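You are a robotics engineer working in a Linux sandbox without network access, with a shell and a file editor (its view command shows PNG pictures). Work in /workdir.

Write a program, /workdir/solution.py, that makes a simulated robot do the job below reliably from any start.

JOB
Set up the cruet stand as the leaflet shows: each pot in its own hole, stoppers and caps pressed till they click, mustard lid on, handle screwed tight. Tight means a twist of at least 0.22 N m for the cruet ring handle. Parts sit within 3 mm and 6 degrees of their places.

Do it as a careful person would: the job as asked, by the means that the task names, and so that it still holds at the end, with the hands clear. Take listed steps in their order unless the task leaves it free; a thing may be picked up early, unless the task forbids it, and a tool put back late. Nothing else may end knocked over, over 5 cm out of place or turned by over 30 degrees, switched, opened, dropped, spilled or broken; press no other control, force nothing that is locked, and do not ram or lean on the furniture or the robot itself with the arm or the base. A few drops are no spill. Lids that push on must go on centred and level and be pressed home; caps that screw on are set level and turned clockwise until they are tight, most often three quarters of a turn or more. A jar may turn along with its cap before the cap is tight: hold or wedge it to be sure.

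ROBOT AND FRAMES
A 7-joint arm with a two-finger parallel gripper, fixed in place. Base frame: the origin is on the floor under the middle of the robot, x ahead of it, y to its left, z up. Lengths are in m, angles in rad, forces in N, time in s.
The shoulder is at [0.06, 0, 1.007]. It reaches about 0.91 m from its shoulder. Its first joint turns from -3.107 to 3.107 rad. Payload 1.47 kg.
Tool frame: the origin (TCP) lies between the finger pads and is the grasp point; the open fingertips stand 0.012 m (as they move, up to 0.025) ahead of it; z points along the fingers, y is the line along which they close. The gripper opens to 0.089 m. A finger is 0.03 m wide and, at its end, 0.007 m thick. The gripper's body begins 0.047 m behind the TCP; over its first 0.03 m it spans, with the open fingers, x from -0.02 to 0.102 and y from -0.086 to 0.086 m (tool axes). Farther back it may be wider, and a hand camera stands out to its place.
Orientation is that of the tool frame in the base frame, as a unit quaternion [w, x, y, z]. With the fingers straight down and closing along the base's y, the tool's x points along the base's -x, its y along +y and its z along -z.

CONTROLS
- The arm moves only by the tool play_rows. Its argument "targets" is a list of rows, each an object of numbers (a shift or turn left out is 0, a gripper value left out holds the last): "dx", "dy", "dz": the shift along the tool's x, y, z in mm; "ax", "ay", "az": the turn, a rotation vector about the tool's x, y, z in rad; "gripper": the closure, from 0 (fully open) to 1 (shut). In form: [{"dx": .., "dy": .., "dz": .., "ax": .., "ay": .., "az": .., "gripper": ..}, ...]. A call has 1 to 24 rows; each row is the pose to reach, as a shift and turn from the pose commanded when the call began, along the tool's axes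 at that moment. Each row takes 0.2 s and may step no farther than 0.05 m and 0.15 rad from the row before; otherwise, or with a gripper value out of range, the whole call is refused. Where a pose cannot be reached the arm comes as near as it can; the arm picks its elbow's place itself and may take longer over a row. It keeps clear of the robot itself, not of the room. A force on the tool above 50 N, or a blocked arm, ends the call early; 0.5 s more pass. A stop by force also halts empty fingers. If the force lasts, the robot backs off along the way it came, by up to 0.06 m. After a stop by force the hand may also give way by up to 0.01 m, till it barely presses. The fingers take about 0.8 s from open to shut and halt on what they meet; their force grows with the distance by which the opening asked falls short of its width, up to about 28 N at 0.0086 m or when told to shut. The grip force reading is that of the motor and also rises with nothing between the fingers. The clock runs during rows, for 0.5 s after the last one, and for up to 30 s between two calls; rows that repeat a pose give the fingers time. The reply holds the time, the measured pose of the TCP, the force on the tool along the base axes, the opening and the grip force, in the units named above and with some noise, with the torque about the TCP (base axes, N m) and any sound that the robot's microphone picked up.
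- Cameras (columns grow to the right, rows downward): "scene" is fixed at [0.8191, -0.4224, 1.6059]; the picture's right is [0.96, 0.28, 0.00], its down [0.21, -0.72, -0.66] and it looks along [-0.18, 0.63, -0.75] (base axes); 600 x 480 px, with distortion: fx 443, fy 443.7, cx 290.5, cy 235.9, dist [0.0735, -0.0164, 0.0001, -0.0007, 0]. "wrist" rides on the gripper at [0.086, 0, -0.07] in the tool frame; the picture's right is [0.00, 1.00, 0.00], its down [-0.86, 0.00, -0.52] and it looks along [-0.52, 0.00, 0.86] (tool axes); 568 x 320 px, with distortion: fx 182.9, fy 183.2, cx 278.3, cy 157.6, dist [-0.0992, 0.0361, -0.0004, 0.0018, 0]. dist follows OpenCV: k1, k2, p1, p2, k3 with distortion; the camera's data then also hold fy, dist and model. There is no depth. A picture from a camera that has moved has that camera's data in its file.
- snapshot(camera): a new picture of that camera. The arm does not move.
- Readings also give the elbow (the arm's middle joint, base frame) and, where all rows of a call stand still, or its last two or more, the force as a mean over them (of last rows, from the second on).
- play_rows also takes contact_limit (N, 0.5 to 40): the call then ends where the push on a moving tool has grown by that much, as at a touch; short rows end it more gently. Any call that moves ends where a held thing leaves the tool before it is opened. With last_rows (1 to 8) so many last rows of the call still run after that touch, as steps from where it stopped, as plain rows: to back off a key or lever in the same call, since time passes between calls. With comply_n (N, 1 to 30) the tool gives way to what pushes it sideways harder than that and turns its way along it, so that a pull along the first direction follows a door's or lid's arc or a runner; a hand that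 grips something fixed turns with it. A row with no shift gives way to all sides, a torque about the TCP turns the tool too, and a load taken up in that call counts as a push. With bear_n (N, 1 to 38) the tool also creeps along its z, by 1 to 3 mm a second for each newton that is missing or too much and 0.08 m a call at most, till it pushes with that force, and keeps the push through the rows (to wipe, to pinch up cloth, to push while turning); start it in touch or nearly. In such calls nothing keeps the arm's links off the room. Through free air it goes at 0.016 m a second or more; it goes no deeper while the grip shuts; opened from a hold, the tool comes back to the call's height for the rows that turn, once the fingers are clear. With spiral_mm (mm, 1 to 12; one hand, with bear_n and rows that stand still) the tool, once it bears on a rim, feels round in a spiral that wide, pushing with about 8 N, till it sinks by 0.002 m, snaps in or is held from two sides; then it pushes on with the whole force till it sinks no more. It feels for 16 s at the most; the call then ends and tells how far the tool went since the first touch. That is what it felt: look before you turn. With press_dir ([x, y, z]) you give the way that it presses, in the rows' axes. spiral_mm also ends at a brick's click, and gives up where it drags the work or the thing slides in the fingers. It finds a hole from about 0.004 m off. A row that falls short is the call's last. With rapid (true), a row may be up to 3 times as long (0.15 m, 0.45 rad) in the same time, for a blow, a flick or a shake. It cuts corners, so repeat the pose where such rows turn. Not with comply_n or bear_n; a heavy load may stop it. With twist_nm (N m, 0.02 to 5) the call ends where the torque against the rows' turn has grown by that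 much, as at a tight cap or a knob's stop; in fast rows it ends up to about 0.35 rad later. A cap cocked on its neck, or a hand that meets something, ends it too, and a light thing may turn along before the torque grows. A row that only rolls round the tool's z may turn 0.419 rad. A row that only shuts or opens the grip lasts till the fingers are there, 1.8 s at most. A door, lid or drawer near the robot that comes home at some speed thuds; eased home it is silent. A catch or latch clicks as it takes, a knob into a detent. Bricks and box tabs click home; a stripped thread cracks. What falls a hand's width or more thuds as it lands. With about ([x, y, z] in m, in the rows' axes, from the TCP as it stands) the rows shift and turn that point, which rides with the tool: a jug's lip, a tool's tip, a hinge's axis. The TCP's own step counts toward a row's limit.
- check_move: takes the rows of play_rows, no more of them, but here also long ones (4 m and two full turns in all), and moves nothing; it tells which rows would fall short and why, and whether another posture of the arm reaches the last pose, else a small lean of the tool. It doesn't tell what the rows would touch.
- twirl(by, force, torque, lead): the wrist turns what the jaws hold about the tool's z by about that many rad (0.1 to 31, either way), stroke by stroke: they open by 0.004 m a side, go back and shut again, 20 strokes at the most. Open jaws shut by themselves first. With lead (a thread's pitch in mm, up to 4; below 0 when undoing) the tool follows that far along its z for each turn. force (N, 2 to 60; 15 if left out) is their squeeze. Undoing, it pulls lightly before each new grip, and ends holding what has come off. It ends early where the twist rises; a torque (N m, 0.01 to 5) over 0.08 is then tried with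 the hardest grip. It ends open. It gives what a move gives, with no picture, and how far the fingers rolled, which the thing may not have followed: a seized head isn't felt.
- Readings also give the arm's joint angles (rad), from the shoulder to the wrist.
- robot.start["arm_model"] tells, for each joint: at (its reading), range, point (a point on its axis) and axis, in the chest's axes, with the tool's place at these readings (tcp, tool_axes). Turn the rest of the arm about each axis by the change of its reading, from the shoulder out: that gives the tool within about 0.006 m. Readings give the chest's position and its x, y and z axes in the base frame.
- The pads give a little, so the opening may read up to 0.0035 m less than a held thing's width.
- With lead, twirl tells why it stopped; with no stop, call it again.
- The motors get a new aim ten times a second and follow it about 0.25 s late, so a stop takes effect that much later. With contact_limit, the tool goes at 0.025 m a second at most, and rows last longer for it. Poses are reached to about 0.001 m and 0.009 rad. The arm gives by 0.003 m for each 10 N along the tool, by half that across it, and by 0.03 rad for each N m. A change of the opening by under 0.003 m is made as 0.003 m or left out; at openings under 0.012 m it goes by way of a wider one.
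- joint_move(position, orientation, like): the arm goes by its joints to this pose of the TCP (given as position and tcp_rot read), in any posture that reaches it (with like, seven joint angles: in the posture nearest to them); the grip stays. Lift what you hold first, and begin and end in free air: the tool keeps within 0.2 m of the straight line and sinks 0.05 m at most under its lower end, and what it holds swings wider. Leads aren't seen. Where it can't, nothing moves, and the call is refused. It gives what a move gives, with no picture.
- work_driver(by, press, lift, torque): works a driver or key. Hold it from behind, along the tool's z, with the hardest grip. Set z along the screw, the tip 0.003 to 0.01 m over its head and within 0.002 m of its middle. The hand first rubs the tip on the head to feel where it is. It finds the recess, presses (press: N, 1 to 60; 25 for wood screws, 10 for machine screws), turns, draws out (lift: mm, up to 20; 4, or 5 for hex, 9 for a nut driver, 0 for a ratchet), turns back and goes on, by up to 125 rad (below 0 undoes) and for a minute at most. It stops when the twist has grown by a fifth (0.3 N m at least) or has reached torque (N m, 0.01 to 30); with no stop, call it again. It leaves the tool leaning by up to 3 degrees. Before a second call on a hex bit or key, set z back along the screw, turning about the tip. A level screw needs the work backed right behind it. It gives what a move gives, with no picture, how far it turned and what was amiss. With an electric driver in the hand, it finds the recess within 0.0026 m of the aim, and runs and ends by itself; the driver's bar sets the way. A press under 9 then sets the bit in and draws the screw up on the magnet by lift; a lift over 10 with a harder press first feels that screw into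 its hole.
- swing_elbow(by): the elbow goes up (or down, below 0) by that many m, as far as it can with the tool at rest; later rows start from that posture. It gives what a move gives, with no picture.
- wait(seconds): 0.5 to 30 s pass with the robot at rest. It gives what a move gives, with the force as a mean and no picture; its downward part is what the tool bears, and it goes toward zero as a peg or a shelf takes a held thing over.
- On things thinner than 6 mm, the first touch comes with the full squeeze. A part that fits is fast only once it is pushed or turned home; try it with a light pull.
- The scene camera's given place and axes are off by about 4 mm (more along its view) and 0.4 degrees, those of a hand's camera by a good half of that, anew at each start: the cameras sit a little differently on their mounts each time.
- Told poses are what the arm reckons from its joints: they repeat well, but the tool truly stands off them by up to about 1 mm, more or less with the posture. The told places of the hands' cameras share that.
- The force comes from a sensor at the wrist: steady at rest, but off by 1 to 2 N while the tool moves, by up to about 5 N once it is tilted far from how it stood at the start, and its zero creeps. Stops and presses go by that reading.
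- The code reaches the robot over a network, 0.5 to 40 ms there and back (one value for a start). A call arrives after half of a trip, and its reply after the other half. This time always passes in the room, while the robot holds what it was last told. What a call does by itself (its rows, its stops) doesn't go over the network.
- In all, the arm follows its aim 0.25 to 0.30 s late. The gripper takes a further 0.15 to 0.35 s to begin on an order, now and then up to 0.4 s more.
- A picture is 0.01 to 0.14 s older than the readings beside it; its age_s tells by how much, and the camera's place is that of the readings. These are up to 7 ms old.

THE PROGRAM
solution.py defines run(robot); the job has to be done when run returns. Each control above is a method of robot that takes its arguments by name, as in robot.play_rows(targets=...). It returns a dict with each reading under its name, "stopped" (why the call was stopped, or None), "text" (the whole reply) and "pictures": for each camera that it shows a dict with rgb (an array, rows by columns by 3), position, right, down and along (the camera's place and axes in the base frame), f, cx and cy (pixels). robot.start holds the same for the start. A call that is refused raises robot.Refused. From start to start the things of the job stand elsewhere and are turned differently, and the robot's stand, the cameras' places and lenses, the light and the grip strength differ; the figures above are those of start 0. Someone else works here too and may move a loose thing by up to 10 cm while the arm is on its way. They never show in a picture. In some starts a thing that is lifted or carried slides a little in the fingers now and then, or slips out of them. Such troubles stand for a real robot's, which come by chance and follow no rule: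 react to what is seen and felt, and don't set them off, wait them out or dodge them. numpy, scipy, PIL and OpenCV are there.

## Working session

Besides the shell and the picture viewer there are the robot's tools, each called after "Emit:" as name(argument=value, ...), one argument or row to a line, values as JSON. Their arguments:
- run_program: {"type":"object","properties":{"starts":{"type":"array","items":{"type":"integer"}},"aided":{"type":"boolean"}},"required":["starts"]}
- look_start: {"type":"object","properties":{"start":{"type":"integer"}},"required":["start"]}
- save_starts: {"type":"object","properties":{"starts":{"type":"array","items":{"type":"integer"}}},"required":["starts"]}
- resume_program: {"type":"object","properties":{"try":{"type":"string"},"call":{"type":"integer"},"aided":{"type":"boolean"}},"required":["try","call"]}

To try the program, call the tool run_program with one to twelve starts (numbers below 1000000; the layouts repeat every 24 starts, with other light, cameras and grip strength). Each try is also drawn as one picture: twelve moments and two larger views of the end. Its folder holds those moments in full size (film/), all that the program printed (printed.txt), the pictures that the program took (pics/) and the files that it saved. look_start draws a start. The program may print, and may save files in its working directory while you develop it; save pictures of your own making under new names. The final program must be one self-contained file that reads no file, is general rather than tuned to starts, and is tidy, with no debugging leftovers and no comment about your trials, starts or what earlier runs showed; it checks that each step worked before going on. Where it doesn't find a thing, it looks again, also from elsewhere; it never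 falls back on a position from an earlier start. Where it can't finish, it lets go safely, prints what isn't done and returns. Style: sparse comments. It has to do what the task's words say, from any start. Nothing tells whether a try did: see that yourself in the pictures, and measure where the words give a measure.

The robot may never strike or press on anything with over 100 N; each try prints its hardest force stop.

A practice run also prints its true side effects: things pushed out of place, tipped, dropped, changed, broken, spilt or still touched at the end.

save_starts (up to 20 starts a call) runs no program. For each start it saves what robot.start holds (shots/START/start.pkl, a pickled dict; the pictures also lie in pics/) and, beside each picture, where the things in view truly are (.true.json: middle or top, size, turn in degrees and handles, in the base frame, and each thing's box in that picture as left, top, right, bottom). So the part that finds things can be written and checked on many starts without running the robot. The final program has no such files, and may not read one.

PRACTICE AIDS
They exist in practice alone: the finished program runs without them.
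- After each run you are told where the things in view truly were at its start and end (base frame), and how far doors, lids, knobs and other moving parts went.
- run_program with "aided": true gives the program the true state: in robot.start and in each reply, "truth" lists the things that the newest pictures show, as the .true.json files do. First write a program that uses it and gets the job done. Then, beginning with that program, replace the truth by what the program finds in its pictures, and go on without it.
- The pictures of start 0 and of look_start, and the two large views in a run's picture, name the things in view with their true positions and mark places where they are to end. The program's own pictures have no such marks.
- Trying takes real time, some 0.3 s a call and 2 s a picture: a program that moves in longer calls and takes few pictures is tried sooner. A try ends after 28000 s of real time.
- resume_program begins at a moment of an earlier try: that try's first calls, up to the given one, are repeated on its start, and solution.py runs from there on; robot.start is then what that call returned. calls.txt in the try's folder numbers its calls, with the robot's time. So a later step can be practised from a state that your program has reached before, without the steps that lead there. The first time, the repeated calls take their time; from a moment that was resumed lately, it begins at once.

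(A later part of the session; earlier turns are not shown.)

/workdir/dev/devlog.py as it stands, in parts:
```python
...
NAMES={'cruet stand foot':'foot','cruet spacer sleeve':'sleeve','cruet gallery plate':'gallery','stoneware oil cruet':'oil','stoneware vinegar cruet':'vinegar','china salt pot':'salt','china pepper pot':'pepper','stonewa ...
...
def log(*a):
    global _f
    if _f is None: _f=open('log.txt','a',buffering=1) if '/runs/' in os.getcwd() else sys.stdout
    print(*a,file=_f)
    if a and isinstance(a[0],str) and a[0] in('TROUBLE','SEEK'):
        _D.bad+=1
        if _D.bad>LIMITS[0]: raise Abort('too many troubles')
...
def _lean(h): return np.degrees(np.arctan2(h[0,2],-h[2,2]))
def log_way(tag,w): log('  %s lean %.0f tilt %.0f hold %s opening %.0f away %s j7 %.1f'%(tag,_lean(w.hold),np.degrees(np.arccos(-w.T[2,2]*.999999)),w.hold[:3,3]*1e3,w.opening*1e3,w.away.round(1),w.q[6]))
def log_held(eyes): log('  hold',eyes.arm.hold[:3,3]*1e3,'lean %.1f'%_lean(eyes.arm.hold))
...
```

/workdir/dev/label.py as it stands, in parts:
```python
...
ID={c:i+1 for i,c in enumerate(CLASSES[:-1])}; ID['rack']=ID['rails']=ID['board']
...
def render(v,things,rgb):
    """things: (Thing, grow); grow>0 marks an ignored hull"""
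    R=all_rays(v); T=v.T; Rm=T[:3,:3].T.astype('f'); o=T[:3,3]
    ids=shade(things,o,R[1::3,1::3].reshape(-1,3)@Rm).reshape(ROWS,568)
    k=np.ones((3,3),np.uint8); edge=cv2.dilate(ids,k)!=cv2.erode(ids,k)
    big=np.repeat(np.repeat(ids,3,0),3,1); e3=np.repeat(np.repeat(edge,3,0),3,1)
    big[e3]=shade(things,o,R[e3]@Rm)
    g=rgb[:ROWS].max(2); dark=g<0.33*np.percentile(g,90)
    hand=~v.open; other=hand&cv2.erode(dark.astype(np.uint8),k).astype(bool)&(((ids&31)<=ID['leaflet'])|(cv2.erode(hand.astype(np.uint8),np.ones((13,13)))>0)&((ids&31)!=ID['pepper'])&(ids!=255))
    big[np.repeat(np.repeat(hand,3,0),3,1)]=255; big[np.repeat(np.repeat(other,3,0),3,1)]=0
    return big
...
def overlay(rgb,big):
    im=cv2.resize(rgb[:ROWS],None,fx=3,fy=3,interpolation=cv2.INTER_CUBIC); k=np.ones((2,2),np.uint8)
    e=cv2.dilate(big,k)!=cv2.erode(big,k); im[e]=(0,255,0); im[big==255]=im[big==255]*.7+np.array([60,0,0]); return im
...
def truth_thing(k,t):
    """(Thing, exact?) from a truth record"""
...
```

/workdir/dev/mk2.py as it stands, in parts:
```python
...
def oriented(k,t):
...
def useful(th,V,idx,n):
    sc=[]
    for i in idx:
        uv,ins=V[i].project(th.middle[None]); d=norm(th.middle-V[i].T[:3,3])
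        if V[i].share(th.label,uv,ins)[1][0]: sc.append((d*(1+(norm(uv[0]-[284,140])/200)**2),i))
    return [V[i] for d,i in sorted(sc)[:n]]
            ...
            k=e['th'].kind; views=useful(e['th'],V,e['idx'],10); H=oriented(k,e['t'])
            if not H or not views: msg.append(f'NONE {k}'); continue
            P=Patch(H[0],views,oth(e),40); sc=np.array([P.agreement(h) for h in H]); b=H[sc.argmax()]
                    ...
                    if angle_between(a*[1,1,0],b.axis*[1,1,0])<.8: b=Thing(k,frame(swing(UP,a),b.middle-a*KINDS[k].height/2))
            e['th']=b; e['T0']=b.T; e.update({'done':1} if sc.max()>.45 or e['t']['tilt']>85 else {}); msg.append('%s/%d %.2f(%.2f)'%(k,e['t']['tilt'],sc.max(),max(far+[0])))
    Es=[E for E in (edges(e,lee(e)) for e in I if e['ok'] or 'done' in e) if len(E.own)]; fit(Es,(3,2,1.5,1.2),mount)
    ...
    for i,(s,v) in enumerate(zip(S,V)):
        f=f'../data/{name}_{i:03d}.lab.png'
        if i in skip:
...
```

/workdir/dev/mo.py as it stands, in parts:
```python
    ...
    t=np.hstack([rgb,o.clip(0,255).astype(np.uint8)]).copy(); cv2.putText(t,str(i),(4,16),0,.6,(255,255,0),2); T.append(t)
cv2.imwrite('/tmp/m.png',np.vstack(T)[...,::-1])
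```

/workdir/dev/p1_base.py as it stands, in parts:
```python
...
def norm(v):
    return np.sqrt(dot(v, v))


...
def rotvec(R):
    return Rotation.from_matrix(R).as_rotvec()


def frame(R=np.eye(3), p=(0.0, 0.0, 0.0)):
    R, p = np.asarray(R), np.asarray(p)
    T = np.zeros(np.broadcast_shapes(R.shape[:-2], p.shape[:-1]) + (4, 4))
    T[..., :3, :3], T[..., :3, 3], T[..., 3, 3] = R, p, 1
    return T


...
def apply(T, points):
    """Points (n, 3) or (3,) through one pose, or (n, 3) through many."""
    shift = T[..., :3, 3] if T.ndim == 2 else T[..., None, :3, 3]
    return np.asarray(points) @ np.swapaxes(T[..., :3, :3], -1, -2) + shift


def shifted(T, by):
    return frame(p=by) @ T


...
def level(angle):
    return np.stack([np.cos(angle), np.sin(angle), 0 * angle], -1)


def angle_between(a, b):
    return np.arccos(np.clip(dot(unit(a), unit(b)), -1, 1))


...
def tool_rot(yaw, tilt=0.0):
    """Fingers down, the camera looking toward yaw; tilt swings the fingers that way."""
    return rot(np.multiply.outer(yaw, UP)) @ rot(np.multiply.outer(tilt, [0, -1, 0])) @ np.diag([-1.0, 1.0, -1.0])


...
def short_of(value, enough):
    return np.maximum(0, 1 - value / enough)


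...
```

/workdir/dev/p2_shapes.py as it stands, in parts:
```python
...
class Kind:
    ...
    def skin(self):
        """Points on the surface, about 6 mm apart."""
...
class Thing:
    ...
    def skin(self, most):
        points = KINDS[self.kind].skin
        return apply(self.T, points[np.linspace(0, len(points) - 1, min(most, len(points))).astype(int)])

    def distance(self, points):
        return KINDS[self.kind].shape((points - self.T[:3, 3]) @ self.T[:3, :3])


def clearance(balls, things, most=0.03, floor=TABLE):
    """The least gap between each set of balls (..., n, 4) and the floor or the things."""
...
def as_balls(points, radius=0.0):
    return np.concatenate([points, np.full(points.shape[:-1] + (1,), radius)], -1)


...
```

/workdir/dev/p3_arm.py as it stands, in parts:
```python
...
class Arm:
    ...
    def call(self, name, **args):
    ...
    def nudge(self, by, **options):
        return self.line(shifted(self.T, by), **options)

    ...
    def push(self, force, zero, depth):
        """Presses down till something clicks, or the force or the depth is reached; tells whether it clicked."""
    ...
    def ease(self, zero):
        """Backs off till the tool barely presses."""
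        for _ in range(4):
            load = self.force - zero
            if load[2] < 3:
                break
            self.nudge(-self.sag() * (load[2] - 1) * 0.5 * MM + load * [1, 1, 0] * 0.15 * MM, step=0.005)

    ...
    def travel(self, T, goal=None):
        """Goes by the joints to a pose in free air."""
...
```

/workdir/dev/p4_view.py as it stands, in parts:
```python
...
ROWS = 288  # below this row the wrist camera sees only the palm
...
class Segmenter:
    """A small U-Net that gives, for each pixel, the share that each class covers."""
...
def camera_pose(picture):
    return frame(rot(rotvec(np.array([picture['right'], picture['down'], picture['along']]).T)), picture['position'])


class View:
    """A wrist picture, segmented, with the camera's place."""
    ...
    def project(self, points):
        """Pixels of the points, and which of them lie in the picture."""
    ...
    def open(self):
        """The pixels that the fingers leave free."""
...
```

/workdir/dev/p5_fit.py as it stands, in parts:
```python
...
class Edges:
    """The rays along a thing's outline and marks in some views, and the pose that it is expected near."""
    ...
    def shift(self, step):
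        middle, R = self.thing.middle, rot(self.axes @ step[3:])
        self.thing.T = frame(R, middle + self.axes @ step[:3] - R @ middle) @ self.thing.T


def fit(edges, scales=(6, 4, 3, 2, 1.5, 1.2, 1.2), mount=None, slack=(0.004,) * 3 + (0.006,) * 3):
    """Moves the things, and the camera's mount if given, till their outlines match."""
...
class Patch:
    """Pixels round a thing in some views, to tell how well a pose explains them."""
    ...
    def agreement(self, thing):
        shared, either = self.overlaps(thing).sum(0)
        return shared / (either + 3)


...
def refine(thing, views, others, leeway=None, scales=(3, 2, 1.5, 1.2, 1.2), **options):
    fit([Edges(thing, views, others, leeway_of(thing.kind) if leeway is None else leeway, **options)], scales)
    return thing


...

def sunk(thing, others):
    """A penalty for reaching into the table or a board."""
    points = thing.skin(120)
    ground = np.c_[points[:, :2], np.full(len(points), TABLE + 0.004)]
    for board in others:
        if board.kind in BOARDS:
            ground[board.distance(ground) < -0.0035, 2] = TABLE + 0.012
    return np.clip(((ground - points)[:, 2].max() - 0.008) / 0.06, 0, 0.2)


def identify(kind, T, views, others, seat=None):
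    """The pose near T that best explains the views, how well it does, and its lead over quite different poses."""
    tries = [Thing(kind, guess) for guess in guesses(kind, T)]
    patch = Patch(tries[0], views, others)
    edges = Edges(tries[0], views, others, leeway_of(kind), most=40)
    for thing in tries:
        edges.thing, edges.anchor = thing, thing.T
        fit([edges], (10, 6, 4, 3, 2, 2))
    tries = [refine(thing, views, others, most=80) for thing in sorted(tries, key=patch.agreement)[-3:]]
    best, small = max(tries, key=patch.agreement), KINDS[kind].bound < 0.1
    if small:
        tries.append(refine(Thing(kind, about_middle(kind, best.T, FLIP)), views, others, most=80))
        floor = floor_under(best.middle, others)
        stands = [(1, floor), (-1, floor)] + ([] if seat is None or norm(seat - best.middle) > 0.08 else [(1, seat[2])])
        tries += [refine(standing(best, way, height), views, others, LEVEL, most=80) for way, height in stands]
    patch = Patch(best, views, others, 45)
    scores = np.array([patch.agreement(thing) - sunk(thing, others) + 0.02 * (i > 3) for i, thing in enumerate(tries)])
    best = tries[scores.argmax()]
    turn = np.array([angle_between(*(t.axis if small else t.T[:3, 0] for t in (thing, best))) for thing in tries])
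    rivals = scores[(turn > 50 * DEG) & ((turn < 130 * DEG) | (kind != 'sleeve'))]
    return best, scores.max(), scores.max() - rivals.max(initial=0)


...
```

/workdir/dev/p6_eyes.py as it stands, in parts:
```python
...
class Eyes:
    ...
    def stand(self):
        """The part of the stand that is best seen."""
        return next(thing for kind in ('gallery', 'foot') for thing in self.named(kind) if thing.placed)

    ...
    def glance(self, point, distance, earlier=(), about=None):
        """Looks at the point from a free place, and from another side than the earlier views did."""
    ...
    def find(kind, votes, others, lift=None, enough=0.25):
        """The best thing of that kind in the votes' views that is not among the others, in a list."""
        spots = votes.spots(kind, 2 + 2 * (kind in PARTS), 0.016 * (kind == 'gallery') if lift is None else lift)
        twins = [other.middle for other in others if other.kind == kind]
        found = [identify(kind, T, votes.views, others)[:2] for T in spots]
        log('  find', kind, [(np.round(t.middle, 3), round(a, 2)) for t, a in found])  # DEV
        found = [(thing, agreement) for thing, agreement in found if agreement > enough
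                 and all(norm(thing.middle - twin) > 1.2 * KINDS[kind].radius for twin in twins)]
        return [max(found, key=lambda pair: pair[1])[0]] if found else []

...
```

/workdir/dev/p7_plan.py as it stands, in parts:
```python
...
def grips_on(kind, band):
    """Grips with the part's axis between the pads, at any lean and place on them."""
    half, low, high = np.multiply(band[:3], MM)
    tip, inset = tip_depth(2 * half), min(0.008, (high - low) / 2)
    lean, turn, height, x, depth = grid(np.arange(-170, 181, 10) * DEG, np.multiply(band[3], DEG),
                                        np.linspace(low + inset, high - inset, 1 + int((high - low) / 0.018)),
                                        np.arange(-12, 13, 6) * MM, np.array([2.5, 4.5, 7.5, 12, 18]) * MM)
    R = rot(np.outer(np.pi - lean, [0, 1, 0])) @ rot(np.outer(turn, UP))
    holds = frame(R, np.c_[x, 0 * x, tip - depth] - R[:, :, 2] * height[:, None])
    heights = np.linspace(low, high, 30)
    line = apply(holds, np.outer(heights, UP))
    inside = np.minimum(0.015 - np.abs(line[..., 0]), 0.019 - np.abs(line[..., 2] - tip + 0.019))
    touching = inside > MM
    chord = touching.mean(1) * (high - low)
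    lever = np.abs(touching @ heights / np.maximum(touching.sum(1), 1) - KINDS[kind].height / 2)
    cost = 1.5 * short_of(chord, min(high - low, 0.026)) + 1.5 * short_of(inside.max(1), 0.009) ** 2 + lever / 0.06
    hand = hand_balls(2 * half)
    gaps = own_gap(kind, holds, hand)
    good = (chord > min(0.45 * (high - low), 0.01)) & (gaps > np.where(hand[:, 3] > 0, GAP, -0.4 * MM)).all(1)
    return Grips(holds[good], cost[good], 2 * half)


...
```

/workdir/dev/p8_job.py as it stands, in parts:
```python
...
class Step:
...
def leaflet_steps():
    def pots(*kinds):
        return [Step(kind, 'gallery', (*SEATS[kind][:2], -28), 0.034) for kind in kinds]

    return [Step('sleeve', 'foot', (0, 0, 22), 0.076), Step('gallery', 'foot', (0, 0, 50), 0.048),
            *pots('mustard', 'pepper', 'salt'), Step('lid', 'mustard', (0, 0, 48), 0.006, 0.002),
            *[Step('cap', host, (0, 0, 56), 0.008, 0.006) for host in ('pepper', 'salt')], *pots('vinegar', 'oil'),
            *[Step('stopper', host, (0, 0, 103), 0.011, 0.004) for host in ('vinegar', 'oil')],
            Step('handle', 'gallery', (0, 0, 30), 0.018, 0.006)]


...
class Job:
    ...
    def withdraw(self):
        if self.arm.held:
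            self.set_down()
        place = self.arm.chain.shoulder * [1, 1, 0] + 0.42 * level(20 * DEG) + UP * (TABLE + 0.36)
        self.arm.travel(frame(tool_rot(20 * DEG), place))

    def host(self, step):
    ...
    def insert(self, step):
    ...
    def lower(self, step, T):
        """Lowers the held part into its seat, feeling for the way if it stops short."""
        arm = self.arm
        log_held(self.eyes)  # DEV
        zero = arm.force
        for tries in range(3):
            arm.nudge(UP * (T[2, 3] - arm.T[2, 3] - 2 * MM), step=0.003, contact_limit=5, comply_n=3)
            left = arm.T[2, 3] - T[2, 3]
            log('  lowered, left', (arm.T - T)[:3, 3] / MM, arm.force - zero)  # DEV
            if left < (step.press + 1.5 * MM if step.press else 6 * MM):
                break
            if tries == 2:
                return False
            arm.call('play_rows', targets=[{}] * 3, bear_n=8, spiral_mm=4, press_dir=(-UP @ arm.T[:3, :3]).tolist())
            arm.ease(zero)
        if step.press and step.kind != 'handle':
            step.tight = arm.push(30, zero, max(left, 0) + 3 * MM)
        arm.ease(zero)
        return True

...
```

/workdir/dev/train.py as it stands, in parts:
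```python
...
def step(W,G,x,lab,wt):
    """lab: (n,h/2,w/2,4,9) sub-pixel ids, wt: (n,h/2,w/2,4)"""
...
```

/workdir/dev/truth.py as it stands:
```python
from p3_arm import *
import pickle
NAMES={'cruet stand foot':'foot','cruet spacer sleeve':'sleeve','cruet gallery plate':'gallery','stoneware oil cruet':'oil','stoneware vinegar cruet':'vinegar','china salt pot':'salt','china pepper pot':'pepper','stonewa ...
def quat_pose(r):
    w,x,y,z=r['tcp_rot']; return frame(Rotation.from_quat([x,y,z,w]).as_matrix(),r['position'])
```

```bash
cd /workdir/runs; show(){ grep -B$3 -A$4 -m$5 "$2" $1/log.txt | cut -c1-${6:-210}; echo ----; }; show 021_start26 "449 picture" 5 0 1 330;  show 021_start28 "the stopper on the vin" 0 12 1; show 021_start30 "the pepper on the gal" 0 80 1 | grep -v '^    \.' ; show 021_start30 "slipped out" 3 0 1;  show 021_start30 "lowered, left . 0.348" 0 12 1; grep -c offlike 021*/log.txt; grep -h offlike 021*/log.txt | sed 's/.*float64(\(.*\))}.*/\1/' | sort -n | tail -20 | tr '\n' ' '; grep -h REFUSED 021*/log.txt | cut -c1-200 | sort | uniq -c
```

```text
  off seat [-220.413  419.785    1.12 ] tilt 90
  plan oil direct 3.6 best 3.6 
  grasp lean 90 tilt 16 hold [-55.667  -0.     15.654] opening 67 away [-0.2 -0.2  1. ] j7 -0.7
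    . 447 616.1 play_rows {'n': 1, 'to': [0.245]} [0.0967, 0.6995, 0.8433] [0.2, 0.3, 0.1] 0.068
    . 448 617.3 joint_move {} [0.15, 0.7185, 0.8366] [0.0, 0.5, 0.1] 0.068
    . 449 picture #113
----
========= the stopper on the vinegar
    . 442 594.1 joint_move {} [0.1951, 0.5059, 0.8146] [-0.1, -0.1, 0.4] 0.068
    . 443 picture #110
    . 444 597.5 joint_move {} [0.1842, 0.5175, 0.8298] [-0.2, 0.0, 0.6] 0.068
    . 445 600.5 joint_move {} [0.1725, 0.5288, 0.8453] [0.0, 0.0, 0.6] 0.068
    . 446 601.3 joint_move {} [0.1724, 0.5283, 0.8156] [0.0, 0.1, 0.4] 0.068
    . 447 picture #111
  examine stopper 0.77 lead 0.12 [0.76 0.78] ERR [ 0.1 -0.4 -1.7] tilt 5/0
  off seat [-360.344  207.719 -118.599] tilt 5
  plan stopper direct inf best 20.0 staged
TROUBLE the stopper cannot be gripped where it is
    . 448 606.3 play_rows {'contact_limit': 15, 'n': 2, 'to': [-0.1, -0.1, -50.0, 0.0, 0.0, 0.0]} [0.1724, 0.5278, 0.8657] [-0.1, 0.2, 0.3] 0.068
    . 449 607.6 joint_move {} [0.1823, 0.5318, 0.8149] [-0.2, 0.0, 0.4] 0.068
----
========= the pepper on the gallery
  examine pepper 0.49 lead 0.03 [0.49 0.48] ERR [-22.   16.8  -4.5] tilt 32/9
SEEK pepper
  find pepper []
  find pepper [(array([0.305, 0.309, 0.777]), np.float64(0.46)), (array([0.335, 0.321, 0.864]), np.float64(0.55)), (array([0.303, 0.31 , 0.771]), np.float64(0.42))]
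SEEK pepper
  find pepper []
  find pepper [(array([0.304, 0.308, 0.766]), np.float64(0.34)), (array([0.304, 0.318, 0.78 ]), np.float64(0.34)), (array([0.289, 0.321, 0.777]), np.float64(0.33))]
  examine pepper 0.58 lead 0.02 [0.37 0.8 ] ERR [ 0.7  1.8 -0.1] tilt 89/90
  examine pepper 0.66 lead 0.02 [0.79 0.52] ERR [1.2 1.9 0.9] tilt 88/90
  examine pepper 0.65 lead 0.01 [0.77 0.54 0.66] ERR [ 0.8  1.3 -1.3] tilt 93/90
  examine pepper 0.62 lead 0.03 [0.79 0.53 0.65 0.46] ERR [ 0.7  1.2 -0.5] tilt 92/90
----
    . 221 333.5 play_rows {'n': 1, 'to': [1.0]} [0.3187, 0.2892, 0.7848] [0.4, 0.9, 0.2] 0.0328
  hold [-53.043   0.     30.102] lean 79.6
    . 222 334.8 play_rows {'n': 5, 'to': [-7.7, -10.2, -48.3, 0.0, 0.0, 0.0]} [0.3183, 0.2882, 0.8239] [0.4, 1.1, 0.2] 0.0 stopped in row 4: the held thing left the tool; the commanded pose is now the measured 
TROUBLE the pepper slipped out
----
  lowered, left [ 0.348 -0.203  0.852] [-0.5  0.1  4.3]
    . 593 801.8 play_rows {'n': 3, 'to': [0.9, -1.1, 5.0, 0.0, 0.0, 0.0]} [0.6359, 0.2088, 0.9061] [-0.4, 1.1, 9.4] 0.0232
    . 594 802.9 play_rows {'n': 3, 'to': [0.9, -1.2, 5.0, 0.0, 0.0, 0.0]} [0.6355, 0.2085, 0.9059] [0.1, 1.9, 15.1] 0.0232
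    . 595 804.1 play_rows {'n': 3, 'to': [0.9, -1.1, 5.0, 0.0, 0.0, 0.0]} [0.6356, 0.2084, 0.9056] [-1.1, 1.3, 21.2] 0.0232
    . 596 805.2 play_rows {'n': 3, 'to': [1.0, -1.1, 4.3, 0.0, 0.0, 0.0]} [0.6354, 0.2085, 0.9043] [1.1, 1.7, 23.2] 0.0232
    . 597 806.2 play_rows {'n': 2, 'to': [0.6, -0.7, 3.5, 0.0, 0.0, 0.0]} [0.635, 0.2083, 0.9015] [1.0, 2.1, 23.9] 0.0232
    . 598 807.3 play_rows {'n': 3, 'to': [-2.1, 2.8, -11.6, 0.0, 0.0, 0.0]} [0.635, 0.2083, 0.9016] [1.4, 1.3, 11.0] 0.0232
    . 599 808.3 play_rows {'n': 2, 'to': [-1.0, 1.2, -5.2, 0.0, 0.0, 0.0]} [0.6349, 0.2083, 0.9018] [2.1, 1.9, 5.7] 0.0232
    . 600 809.0 play_rows {'n': 1, 'to': [-0.6, 0.7, -2.6, 0.0, 0.0, 0.0]} [0.635, 0.2083, 0.902] [1.4, 1.9, 2.4] 0.0232
    . 601 810.4 play_rows {'n': 1, 'to': [0.502]} [0.6344, 0.2082, 0.8997] [0.6, 1.2, -0.3] 0.0441
    . 602 812.0 play_rows {'n': 5, 'to': [-0.2, 0.1, -60.0, 0.0, 0.0, 0.0]} [0.6344, 0.2081, 0.9596] [0.2, 1.1, -0.7] 0.0441
    . 603 813.3 joint_move {} [0.6629, 0.1949, 0.9558] [0.6, 1.0, 0.0] 0.0441
    . 604 picture #161
----
021_start26/log.txt:13
021_start28/log.txt:9
021_start29/log.txt:7
021_start30/log.txt:19
0.14 0.14 0.15 0.15 0.15 0.15 0.15 0.15 0.16 0.16 0.16 0.17 0.18 0.19 0.19 0.2 0.37 0.38 0.38 0.44 
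```

```bash
cd /workdir/dev; python3 - <<'E'
import pickle,numpy as np
from p8_job import *
S=pickle.load(open('../runs/021_start28/shots.pkl','rb'))
for k,T,p in S[112]['things']:
    t=Thing(k,T); print(k,t.middle,'%.0f'%(angle_between(t.axis,UP)/DEG),p)
E
grep 'find stopper\|ed stopper\|ey stopper' ../runs/021_start28/log.txt | cut -c1-300; cat t6.py | head -40
```

```text
foot [0.483 0.331 0.789] 0 True
leaflet [0.804 0.312 0.873] 0 False
gallery [0.483 0.331 0.805] 0 True
rack [0.237 0.495 0.751] 0 False
rails [0.63  0.093 0.75 ] 0 False
sleeve [0.483 0.332 0.776] 0 True
mustard [0.454 0.304 0.789] 0 True
pepper [0.5   0.258 0.794] 0 True
salt [0.412 0.356 0.794] 0 True
lid [0.455 0.305 0.824] 0 True
cap [0.5   0.258 0.827] 0 True
cap [0.412 0.356 0.827] 0 True
vinegar [0.544 0.308 0.819] 0 True
oil [0.466 0.395 0.819] 0 True
stopper [0.183 0.515 0.76 ] 5 False
stopper [0.182 0.513 0.766] 159 False
handle [0.429 0.16  0.751] 91 False
  find stopper [(array([0.181, 0.515, 0.761]), np.float64(0.72)), (array([0.063, 0.495, 0.758]), np.float64(0.59)), (array([0.063, 0.495, 0.761]), np.float64(0.59)), (array([0.181, 0.515, 0.761]), np.float64(0.72))]
  find stopper [(array([0.183, 0.515, 0.775]), np.float64(0.61)), (array([0.063, 0.495, 0.758]), np.float64(0.59)), (array([0.063, 0.495, 0.761]), np.float64(0.59)), (array([0.179, 0.518, 0.759]), np.float64(0.68))]
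   survey stopper [0.181 0.515 0.761] ERR [-1.7 -0.3 -1.3] tilt 0/0
   survey stopper [0.183 0.515 0.775] ERR [-0.4 -0.  12.8] tilt 180/0
   calibrated stopper [0.18  0.512 0.76 ] ERR [-3.1 -2.7 -1.9] tilt 14/0
   calibrated stopper [0.182 0.513 0.766] ERR [-0.8 -1.9  4.3] tilt 159/0
# planner offline on fitted poses
from truth import *
from p7_plan import *
import glob,sys,time
class R: pass
STEPS=[('sleeve','foot',(0,0,22),76),('gallery','foot',(0,0,50),48)]+[(k,'gallery',SEATS[k][:2]+(-28,),34) for k in('mustard','pepper','salt')]+[('lid','mustard',(0,0,48),6),('cap','pepper',(0,0,56),8),('cap','salt',(0,0,56),8)]+[(k,'gallery',SEATS[k][:2]+(-28,),34) for k in('vinegar','oil')]+[('stopper','vinegar',(0,0,103),11),('stopper','oil',(0,0,103),11),('handle','gallery',(0,0,35),13)]
def desc(w):
    a=w.hold[:3,2]; return 'lean%d/tilt%d/o%d'%(np.arctan2(a[0],-a[2])/DEG,angle_between(w.T[:3,2],-UP)/DEG,(w.opening-w.width)/MM+.5)
for r in sorted(glob.glob('../runs/011_start[371]*')+glob.glob('../runs/012_start*'))[int(sys.argv[1])::int(sys.argv[2])]:
    F=pickle.load(open(r+'/fitted.pkl','rb')); n=int(r.split('start')[-1]); rb=R(); rb.start=pickle.load(open(f'../shots/{n%24}/start.pkl','rb'))
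    things=[Thing(e['k'],e['T']) for e in F['I'] if 9 in e['idx']]; A=Arm(rb,things); P=Planner(A); print('=====',r,n%24)
    import p7_plan; p7_plan.log=lambda *a: print(*a,end=' ')
    for k,h,off,entry in STEPS:
        part=next(t for t in things if t.kind==k and not t.placed); host=next(t for t in things if t.kind==h)
        S=host.T@frame(p=np.multiply(off,MM)); seats=S[None] if k=='gallery' else S@TURNS
        for _ in range(3):
            t0=time.time()
            try: way,poses=P.plan(part,seats,entry*MM+.04,2 if k in('cap','stopper','lid') else 1)
            except Trouble as e: print('!!!!',e); break
            A.held,A.hold,A.width=part,way.hold,way.width-MM; w2=P.placing(poses,entry*MM+.04 if poses is seats else .05); A.held=None
            print('[t%d r%.2f]'%(angle_between(part.axis,UP)/DEG,norm((part.middle-A.chain.shoulder)[:2])),desc(way),'->',desc(w2) if w2 else '!!!!','%.1fs'%(time.time()-t0),flush=True)
            if not w2: break
            part.T=w2.pose
            if poses is seats: break
        part.T=frame(S[:3,:3],S[:3,3]); part.placed=True
```

```bash
cd /workdir/dev; python3 - <<'E'
def sub(f,a,b):
    s=open(f).read(); assert s.count(a)==1,(f,a,s.count(a)); open(f,'w').write(s.replace(a,b))
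sub('p5_fit.py',"""        middle, R = self.thing.middle, rot(self.axes @ step[3:])
""","""        middle, axis, turn = self.thing.middle, self.thing.axis, self.axes @ step[3:]
        R = rot(turn - axis * (axis @ turn) * (self.thing.kind in TURNED))
""")
s=open('p5_fit.py').read(); a=s.index('def sunk'); b=s.index('def identify')
s=s[:a]+'''def unlikely(thing, others):
    """A penalty for reaching into the table or a board, or for hanging in the air."""
    points = thing.skin(120)
    ground = np.c_[points[:, :2], np.full(len(points), TABLE + 0.004)]
    for board in others:
        if board.kind in BOARDS:
            ground[board.distance(ground) < -0.0035, 2] = TABLE + 0.012
    sunk, afloat = (ground - points)[:, 2].max() - 0.008, clearance(as_balls(points), others) - 0.008
    return np.clip(max(sunk, afloat * (thing.kind != 'gallery')) / 0.06, 0, 0.3)


'''+s[b:].replace('sunk(thing','unlikely(thing'); open('p5_fit.py','w').write(s)
sub('p6_eyes.py',"1.2 * KINDS[kind].radius","1.7 * KINDS[kind].radius")
sub('p7_plan.py',"np.array([2.5, 4.5, 7.5, 12, 18])","np.array([2.5, 4.5, 7, 10, 13, 18])")
sub('p7_plan.py',"1.5 * short_of(inside.max(1), 0.009) ** 2","4 * short_of(inside.max(1), 0.012) ** 2")
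sub('p8_job.py',"Step('lid', 'mustard', (0, 0, 48), 0.006, 0.002)","Step('lid', 'mustard', (0, 0, 47), 0.007, 0.002)")
sub('p8_job.py',"""        place = self.arm.chain.shoulder * [1, 1, 0] + 0.42 * level(20 * DEG) + UP * (TABLE + 0.36)
        self.arm.travel(frame(tool_rot(20 * DEG), place))
""","""        self.eyes.glance(self.eyes.stand.middle, 0.42)
""")
sub('p8_job.py',"""        for tries in range(3):
            arm.nudge(UP * (T[2, 3] - arm.T[2, 3] - 2 * MM), step=0.003, contact_limit=5, comply_n=3)
            left = arm.T[2, 3] - T[2, 3]
            log('  lowered, left', (arm.T - T)[:3, 3] / MM, arm.force - zero)  # DEV
            if left < (step.press + 1.5 * MM if step.press else 6 * MM):
                break
            if tries == 2:
                return False
            arm.call('play_rows', targets=[{}] * 3, bear_n=8, spiral_mm=4, press_dir=(-UP @ arm.T[:3, :3]).tolist())
            arm.ease(zero)
        if step.press and step.kind != 'handle':
            step.tight = arm.push(30, zero, max(left, 0) + 3 * MM)
""","""        for force, feel in ((5, False), (10, False), (5, True), (5, True)):
            if feel:
                arm.call('play_rows', targets=[{}] * 3, bear_n=8, spiral_mm=4, press_dir=(-UP @ arm.T[:3, :3]).tolist())
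            arm.ease(zero)
            arm.nudge(UP * (T[2, 3] - arm.T[2, 3] - 2 * MM), step=0.003, contact_limit=force, comply_n=2.5)
            left = arm.T[2, 3] - T[2, 3]
            log('  lowered', force, feel, 'left', (arm.T - T)[:3, 3] / MM, arm.force - zero)  # DEV
            if left < (step.press + 1.5 * MM if step.press else 6 * MM):
                break
        else:
            return False
        if step.kind == 'lid':
            step.tight = arm.push(15, zero, max(left, 0) + 3 * MM) or arm.T[2, 3] < T[2, 3] + 1.5 * MM
        elif step.kind in ('cap', 'stopper'):
            step.tight = arm.push(30, zero, max(left, 0) + 3 * MM)
""")
sub('devlog.py',"np.arccos(-w.T[2,2]*.999999)","np.arccos(min(1,-w.T[2,2]))")
E
cat > mk3.py <<'E'
# labels for full runs: mk3.py NET MODE RUN...   (MODE 0: priors only for held parts, 1: refit them by the net)
from label import *
from p5_fit import *
from mk2 import oriented,useful
import glob,sys,time,shutil
net=Segmenter(pickle.load(open(sys.argv[1],'rb'))); MODE=int(sys.argv[2]); BIG=('rack','rails','leaflet')
def build(S):
    inst=[]
    for i,s in enumerate(S):
        s['heldrec']=None; recs=[(NAMES[t['name']],t) for t in s['truth'] if t['name'] in NAMES]
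        if s['held']:
            c=[t for k,t in recs if k==s['held']]; m=Thing(s['held'],s['T']@s['hold']).middle
            if c and min(norm(m-t['centre']) for t in c)<.03: s['heldrec']=min(c,key=lambda t:norm(m-t['centre']))
        for k,t in recs:
            if t is s['heldrec']: continue
            for e in inst[::-1]:
                if e['k']==k and np.abs(np.subtract(e['t']['centre'],t['centre'])).max()<(.0011 if k in BIG else .0005) and abs(e['t']['tilt']-t['tilt'])<2 and (k in TURNED or abs((e['t']['yaw']-t['yaw']+180)%360-180)<(1.5 if k in BIG else .5)): e['seen'].append(i); break
            else: inst.append(dict(k=k,t=t,seen=[i]))
    for e in inst:
        t=e['t']; e['th'],e['ok']=truth_thing(e['k'],t); e['T0']=e['th'].T; e['idx']=[]
    for i,s in enumerate(S):
        s['here'],s['maybe']=[],[]
        for k in {e['k'] for e in inst}:
            n=(2 if k in('cap','stopper') else 1)-(s['held']==k); C=[e for e in inst if e['k']==k]; gap=lambda e:min(abs(j-i) for j in e['seen'])
            far=lambda e,L:all(norm(np.subtract(e['t']['centre'],o['t']['centre']))>.012 for o in L)
            here=[e for e in C if i in e['seen']]
            for e in sorted(C,key=gap):
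                if len(here)>=n or not far(e,here): continue
                same=[j for o in C if not far(o,[e]) for j in o['seen']]; a,b=min(same),max(same)
                rivals=[o for o in C if far(o,[e]+here) and any((b<j if i>b else j<a) for j in o['seen'])]
                if a<=i<=b or (not rivals or k in BIG) and not any(S[j]['held']==k for j in range(min(i,b),max(i,a))): here.append(e)
            if len(here)<n:
                for side in(-1,1):
                    L=sorted([e for e in C if far(e,here) and any((j-i)*side>0 for j in e['seen'])],key=lambda e:min(abs(j-i) for j in e['seen'] if (j-i)*side>0))
                    s['maybe']+=L[:n-len(here)]
            s['here']+=here
            for e in here: e['idx'].append(i)
    return inst
def ghost(th): return (Thing('blob',frame(p=th.middle)),KINDS[th.kind].bound+.003) if KINDS[th.kind].bound<.1 else (th,.006)
for r in sys.argv[3:]:
    S=pickle.load(open(r+'/shots.pkl','rb')); name=r.split('/')[-1]; t0=time.time(); mount=S[-1]['mount'].copy()
    V=[View(s,net(s['rgb'][:ROWS]),s['T'],s['width'],mount) for s in S]; I=build(S)
    for s,v in zip(S,V): v.carried=[Thing(s['held'],s['T']@s['hold'])] if s['held'] else []
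    oth=lambda e:[o['th'] for o in S[e['seen'][len(e['seen'])//2]]['here'] if o['k']!=e['k']]
    def edges(e,n=8):
        lee=([4e-4,4e-4,2e-4,.002,.002,.006] if e['k']!='leaflet' else [1e-3]*3+[.01]*3) if e['ok'] and e['k']!='handle' else [4e-4]*3+([.03]*3 if 3<e['t']['tilt']<88 else [.01]*3)
        E=Edges(e['th'],useful(e['th'],V,e['seen'],n*(2 if e['k'] in('foot','gallery') else 1)),oth(e),np.array(lee),most=60); E.anchor=e['T0']; return E
    def some(L): return [E for E in (edges(e) for e in L if useful(e['th'],V,e['seen'],1)) if len(E.own)]
    for sc in ((6,4,3),(2,1.5,1.2)): fit(some([e for e in I if e['ok'] and e['k']!='leaflet' and len(e['seen'])>4]),sc,mount)
    msg=[]
    for e in I:
        if not e['ok']:
            k=e['th'].kind; views=useful(e['th'],V,e['seen'],8); H=oriented(k,e['t'])
            if e['t']['tilt']<=2 and k!='gallery': e['th']=truth_thing(k,dict(e['t'],tilt=0))[0]; e['T0']=e['th'].T; e['ok']=True; continue
            if not H or not views: msg.append(f'NONE {k}'); continue
            P=Patch(H[0],views,oth(e),40); sc=np.array([P.agreement(h) for h in H]); b=H[sc.argmax()]
            e['th']=b; e['T0']=b.T; e['ok']=sc.max()>.45 or e['t']['tilt']>85 and len(H)<3; msg.append('%s/%d %.2f'%(k,e['t']['tilt'],sc.max()))
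    Es=some([e for e in I if e['ok'] and (MODE or len(e['seen'])>4)])
    for j in range(0,len(Es),20): fit(Es[j:j+20],(3,2,1.5,1.2))
    med=np.median(np.abs(np.concatenate([E.miss for E in Es]))); holds=[]
    for i,(s,v) in enumerate(zip(S,V)):
        v.told=v.T; v.mount=np.eye(4); ths=[e['th'] for e in s['here'] if e['ok']]
        Es=[E for E in (Edges(Thing(t.kind,t.T),[v],[o for o in ths if o is not t],np.full(6,1e-6),most=40) for t in ths if t.kind!='leaflet' and v.project(t.skin(12))[1].any()) if len(E.own)]
        if Es: fit(Es,(3,2,1.5,1.2),v.mount,slack=[5e-4]*3+[.0015]*3)
        s['tool']=v.T@inv(mount)@inv(camera_pose(s))@s['T']; s['cam']=v.T
        if s['heldrec']:
            p=apply(inv(s['tool']),np.array(s['heldrec']['centre'])); h=Thing(s['held'],s['hold'])
            if s['held']=='gallery': p=p+h.T[:3,1]*MM
            a=(s['tool']@s['hold'])[2,2]; s['good']=abs(np.degrees(np.arccos(np.clip(a,-1,1)))-s['heldrec']['tilt'])<2.5 or s['held']=='sleeve' and abs(np.degrees(np.arccos(np.clip(-a,-1,1)))-s['heldrec']['tilt'])<2.5
            if holds and holds[-1]['idx'][-1]==i-1 and holds[-1]['k']==s['held'] and norm(holds[-1]['p'][-1]-p)<.002: holds[-1]['idx'].append(i); holds[-1]['p'].append(p)
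            else: holds.append(dict(k=s['held'],idx=[i],p=[p]))
    ys=[np.mean(h['p'],0)[1] for h in holds if h['k']!='gallery']; y0=np.median(ys) if ys else 0
    for h in holds:
        T=S[h['idx'][0]]['hold']; p=np.mean(h['p'],0); p[1]=y0+(p[1]-y0)*(h['k']=='gallery'); h['T']=shifted(T,p-Thing(h['k'],T).middle)
        if MODE:
            views=[]
            for i in h['idx']: w=View(S[i],V[i].maps,np.eye(4),S[i]['width'],np.eye(4)); w.told=inv(S[i]['tool'])@S[i]['cam']; views.append(w)
            th=refine(Thing(h['k'],h['T']),views,[],np.array([6e-4,4e-4,6e-4,.005,.015,.005])); h['moved']=(th.middle-p)/MM; h['T']=th.T
        for i in h['idx']: S[i]['inhand']=h['T']
    print(name,len(S),np.round(mount[:3,3]*1e3,1),np.round(rotvec(mount[:3,:3])*1e3,1),'med %.2f y0 %.1f sd %.1f'%(med,y0/MM,np.std(ys)/MM),*msg,flush=True)
    for i,(s,v) in enumerate(zip(S,V)):
        L=[(e['th'],0) if e['ok'] else ghost(e['th']) for e in s['here']]+[ghost(e['th']) for e in s['maybe']]
        L+=[(Thing(k,T),.03 if k=='leaflet' else .005) for k,T,_ in S[-1]['things'] if k in BIG and not any(e['k']==k for e in s['here'])]
        if 'inhand' in s: th=Thing(s['held'],s['tool']@s['inhand']); L.append((th,0) if s['good'] else (th,.006))
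        elif s['held']: L.append((Thing(s['held'],s['T']@s['hold']),.005))
        f=f'../data/{name}_{i:03d}'; cv2.imwrite(f+'.png',s['rgb'][:ROWS,:,::-1]); cv2.imwrite(f+'.lab.png',render(v,L,s['rgb']))
    pickle.dump(dict(mount=mount,holds=holds,tools=[s['tool'] for s in S],cams=[s['cam'] for s in S],I=[dict(k=e['k'],T=e['th'].T,t=e['t'],idx=e['idx'],ok=e['ok']) for e in I]),open(r+'/fitted.pkl','wb')); print(' %.0fs'%(time.time()-t0),flush=True)
E
python3 - <<'E'
import cv2,glob,pickle
f=sorted(glob.glob('/workdir/data/012_start242_01*'))[:2]; print(f,[cv2.imread(x).shape for x in f])
S=pickle.load(open('/workdir/runs/012_start242/shots.pkl','rb')); print(S[10]['rgb'][100,100], cv2.imread('/workdir/data/012_start242_010.png')[100,100])
E
```

```text
['/workdir/data/012_start242_010.lab.png', '/workdir/data/012_start242_010.png'] [(864, 1704, 3), (288, 568, 3)]
[19 14 10] [19 14 10]
```

```bash
cd /workdir/dev; export OPENBLAS_NUM_THREADS=1; sed -i "s/s\['rgb'\]\[:ROWS,:,::-1\]/s['rgb'][:ROWS]/" mk3.py; sed -i "s/&((ids&31)!=ID\['pepper'\])&(ids!=255))/\&((ids\&31)!=ID['pepper'])\&((ids\&31)!=ID['sleeve'])\&((ids\&31)!=ID['handle'])\&((ids\&31)!=ID['cap'])\&(ids!=255))/" label.py; grep -c "ID\['handle'\]" label.py; python3 mk3.py ../nets/n4.pkl 0 ../runs/021_start26 ../runs/021_start28 > /tmp/a.txt 2>&1 & python3 mk3.py ../nets/n4.pkl 0 ../runs/021_start29 ../runs/021_start30 > /tmp/b.txt 2>&1; wait; cat /tmp/a.txt /tmp/b.txt | cut -c1-400
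```

```text
1
021_start26 157 [ 0.9 -1.3  3.2] [ 1.2 -0.  -2.3] med 1.18 y0 0.8 sd 0.9 oil/90 0.88 pepper/90 0.78 pepper/90 0.83 oil/90 0.91
 56s
021_start28 126 [ 0.5  0.7 -1.6] [-5.6 -0.2  0.9] med 0.74 y0 -0.5 sd 0.5 gallery/4 0.90 cap/21 0.74 cap/21 0.79
 47s
021_start29 162 [-0.7 -0.3  0.5] [-0.1  0.8  2.8] med 0.90 y0 -0.8 sd 0.8 salt/90 0.84 cap/17 0.73 cap/19 0.72 vinegar/90 0.93 vinegar/90 0.93
 63s
021_start30 190 [ 2.7 -0.8  4. ] [-2.9  2.7  3.6] med 1.15 y0 0.4 sd 1.0 mustard/16 0.86 lid/23 0.74 cap/16 0.76 handle/89 0.72 pepper/9 0.61 pepper/90 0.59 pepper/90 0.64
 80s
```

```bash
cd /workdir/dev; cat > ml.py <<'E'
# label overlays, cropped round the centre: ml.py RUN idx...
import sys,cv2,numpy as np
from label import overlay
T=[]
for i in map(int,sys.argv[2:]):
    f=f'../data/{sys.argv[1]}_{i:03d}'; o=overlay(cv2.imread(f+'.png'),cv2.imread(f+'.lab.png',0))[864-600:,852-330:852+330]; o=cv2.resize(o,None,fx=.72,fy=.72,interpolation=cv2.INTER_AREA); cv2.putText(o,str(i),(4,16),0,.6,(255,255,0),2); T.append(o)
while len(T)%3: T.append(0*T[0])
cv2.imwrite('/tmp/m.png',np.vstack([np.hstack(T[i:i+3]) for i in range(0,len(T),3)])[...,::-1])
E
python3 - <<'E'
import pickle
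F=pickle.load(open('/workdir/runs/021_start29/fitted.pkl','rb'))
import numpy as np
np.set_printoptions(precision=1,suppress=True)
for r in (26,28,29,30):
  F=pickle.load(open(f'/workdir/runs/021_start{r}/fitted.pkl','rb')); S=pickle.load(open(f'/workdir/runs/021_start{r}/shots.pkl','rb'))
  import sys; sys.path.insert(0,'/workdir/dev')
  from p2_shapes import Thing
  print(r,*['%s%s%s'%(h['k'][:3],h['idx'][0],((np.mean(h['p'],0)-Thing(h['k'],S[h['idx'][0]]['hold']).middle)*1e3)[[0,2]]) for h in F['holds']])
E
```

```text
26 sle15[0.543 0.696] sle16[0.267 0.283] gal24[0.899 1.029] mus38[1.653 1.17 ] pep52[1.359 0.145] pep56[ 0.577 -0.371] pep57[1.269 0.536] sal65[-0.1   -0.045] sal66[-0.063  0.104] lid74[1.098 0.843] lid76[ 1.491 -0.957] cap87[0.712 0.114] cap88[1.079 0.503] cap96[ 0.358 -0.545] cap97[ 0.533 -1.058] vin105[1.899 0.691] oil120[-0.27  -0.508] sto129[ 0.094 -0.72 ] sto130[ 1.261 -0.155] sto138[0.48  0.215] han147[0.355 0.45 ]
28 sle15[ 0.501 -0.03 ] sle16[0.661 1.063] gal24[-1.078  0.502] mus33[0.444 0.084] pep42[-0.763  0.025] sal55[ 0.253 -0.466] lid64[-0.152  1.704] cap77[-0.818 -0.741] cap86[-0.584  0.311] vin95[ 0.114 -0.308] oil104[ 0.753 -0.78 ] oil105[0.817 0.648]
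29 sle19[-0.783 -0.328] gal28[-1.406 -0.17 ] mus37[-0.879 -0.554] pep46[-0.982 -0.042] pep47[ 0.055 -0.515] sal57[ 0.334 -1.152] lid66[0.084 0.364] cap79[ 0.4   -0.973] cap88[-0.016 -0.889] cap89[0.562 0.462] vin108[ 0.316 -0.205] vin112[ 0.127 -0.48 ] oil121[0.206 0.237] sto130[-0.42  -1.289] sto139[ 1.131 -1.529] sto140[-0.127 -0.266] han148[-0.794 -0.915] han152[0.384 0.051]
30 sle15[-0.287 -0.426] sle16[-0.156 -0.028] gal24[-1.019  0.005] mus33[-0.721 -0.673] mus34[0.879 0.145] pep90[-0.81  -1.235] pep91[0.565 0.313] sal99[ 0.666 -0.328] lid108[0.609 0.255] lid109[-0.676  1.248] cap121[ 0.991 -0.298] cap122[-0.681  0.419] cap130[-0.504 -0.576] vin139[-0.238  0.553] vin140[0.396 0.643] oil149[-0.219 -0.233] sto158[ 1.019 -0.757] sto159[ 0.222 -0.986] sto171[0.783 0.434] han180[1.362 0.198]
```

```bash
cd /workdir/dev; python3 ml.py 021_start29 20 23 29 67 80 122 131 153 160
```

```text
(no output)
```

View /tmp/m.png

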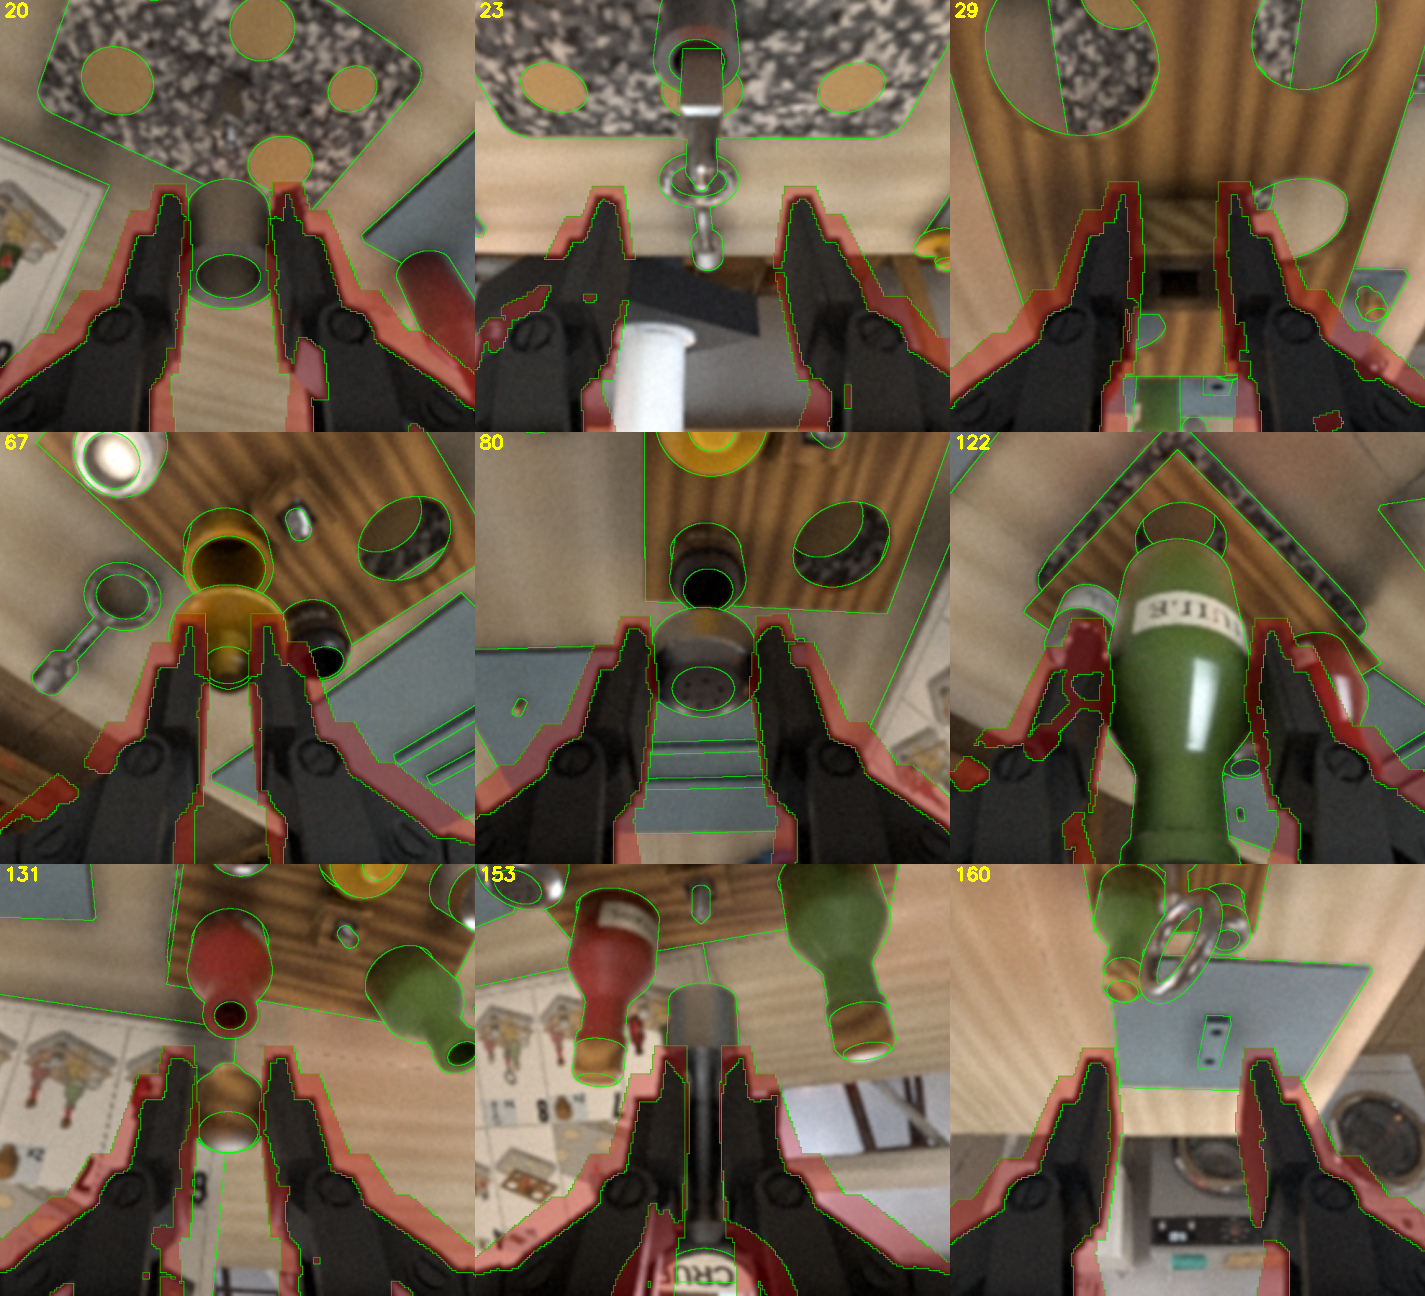

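```bash
cd /workdir/dev; sed -i 's/norm(holds\[-1\]\[.p.\]\[-1\]-p)<.002:/norm(holds[-1]["p"][-1]-p)<.0028:/' mk3.py; sed -i 's/^LIMITS=.*/LIMITS=[12,1900]/' devlog.py; nohup nice -n 10 python3 train.py ../nets/n5.pkl 14000 0.002 2 ../nets/n4.pkl > ../nets/n5.log 2>&1 &
sleep 1; grep -n 'lr0\|LR' /workdir/nets/*.log | head -3; tail -2 /workdir/nets/n4.log; history 2>/dev/null | tail -1
```

```text
15500 loss 0.2024 edge 0.2344 1365s
16000 loss 0.1877 edge 0.2305 1407s
```

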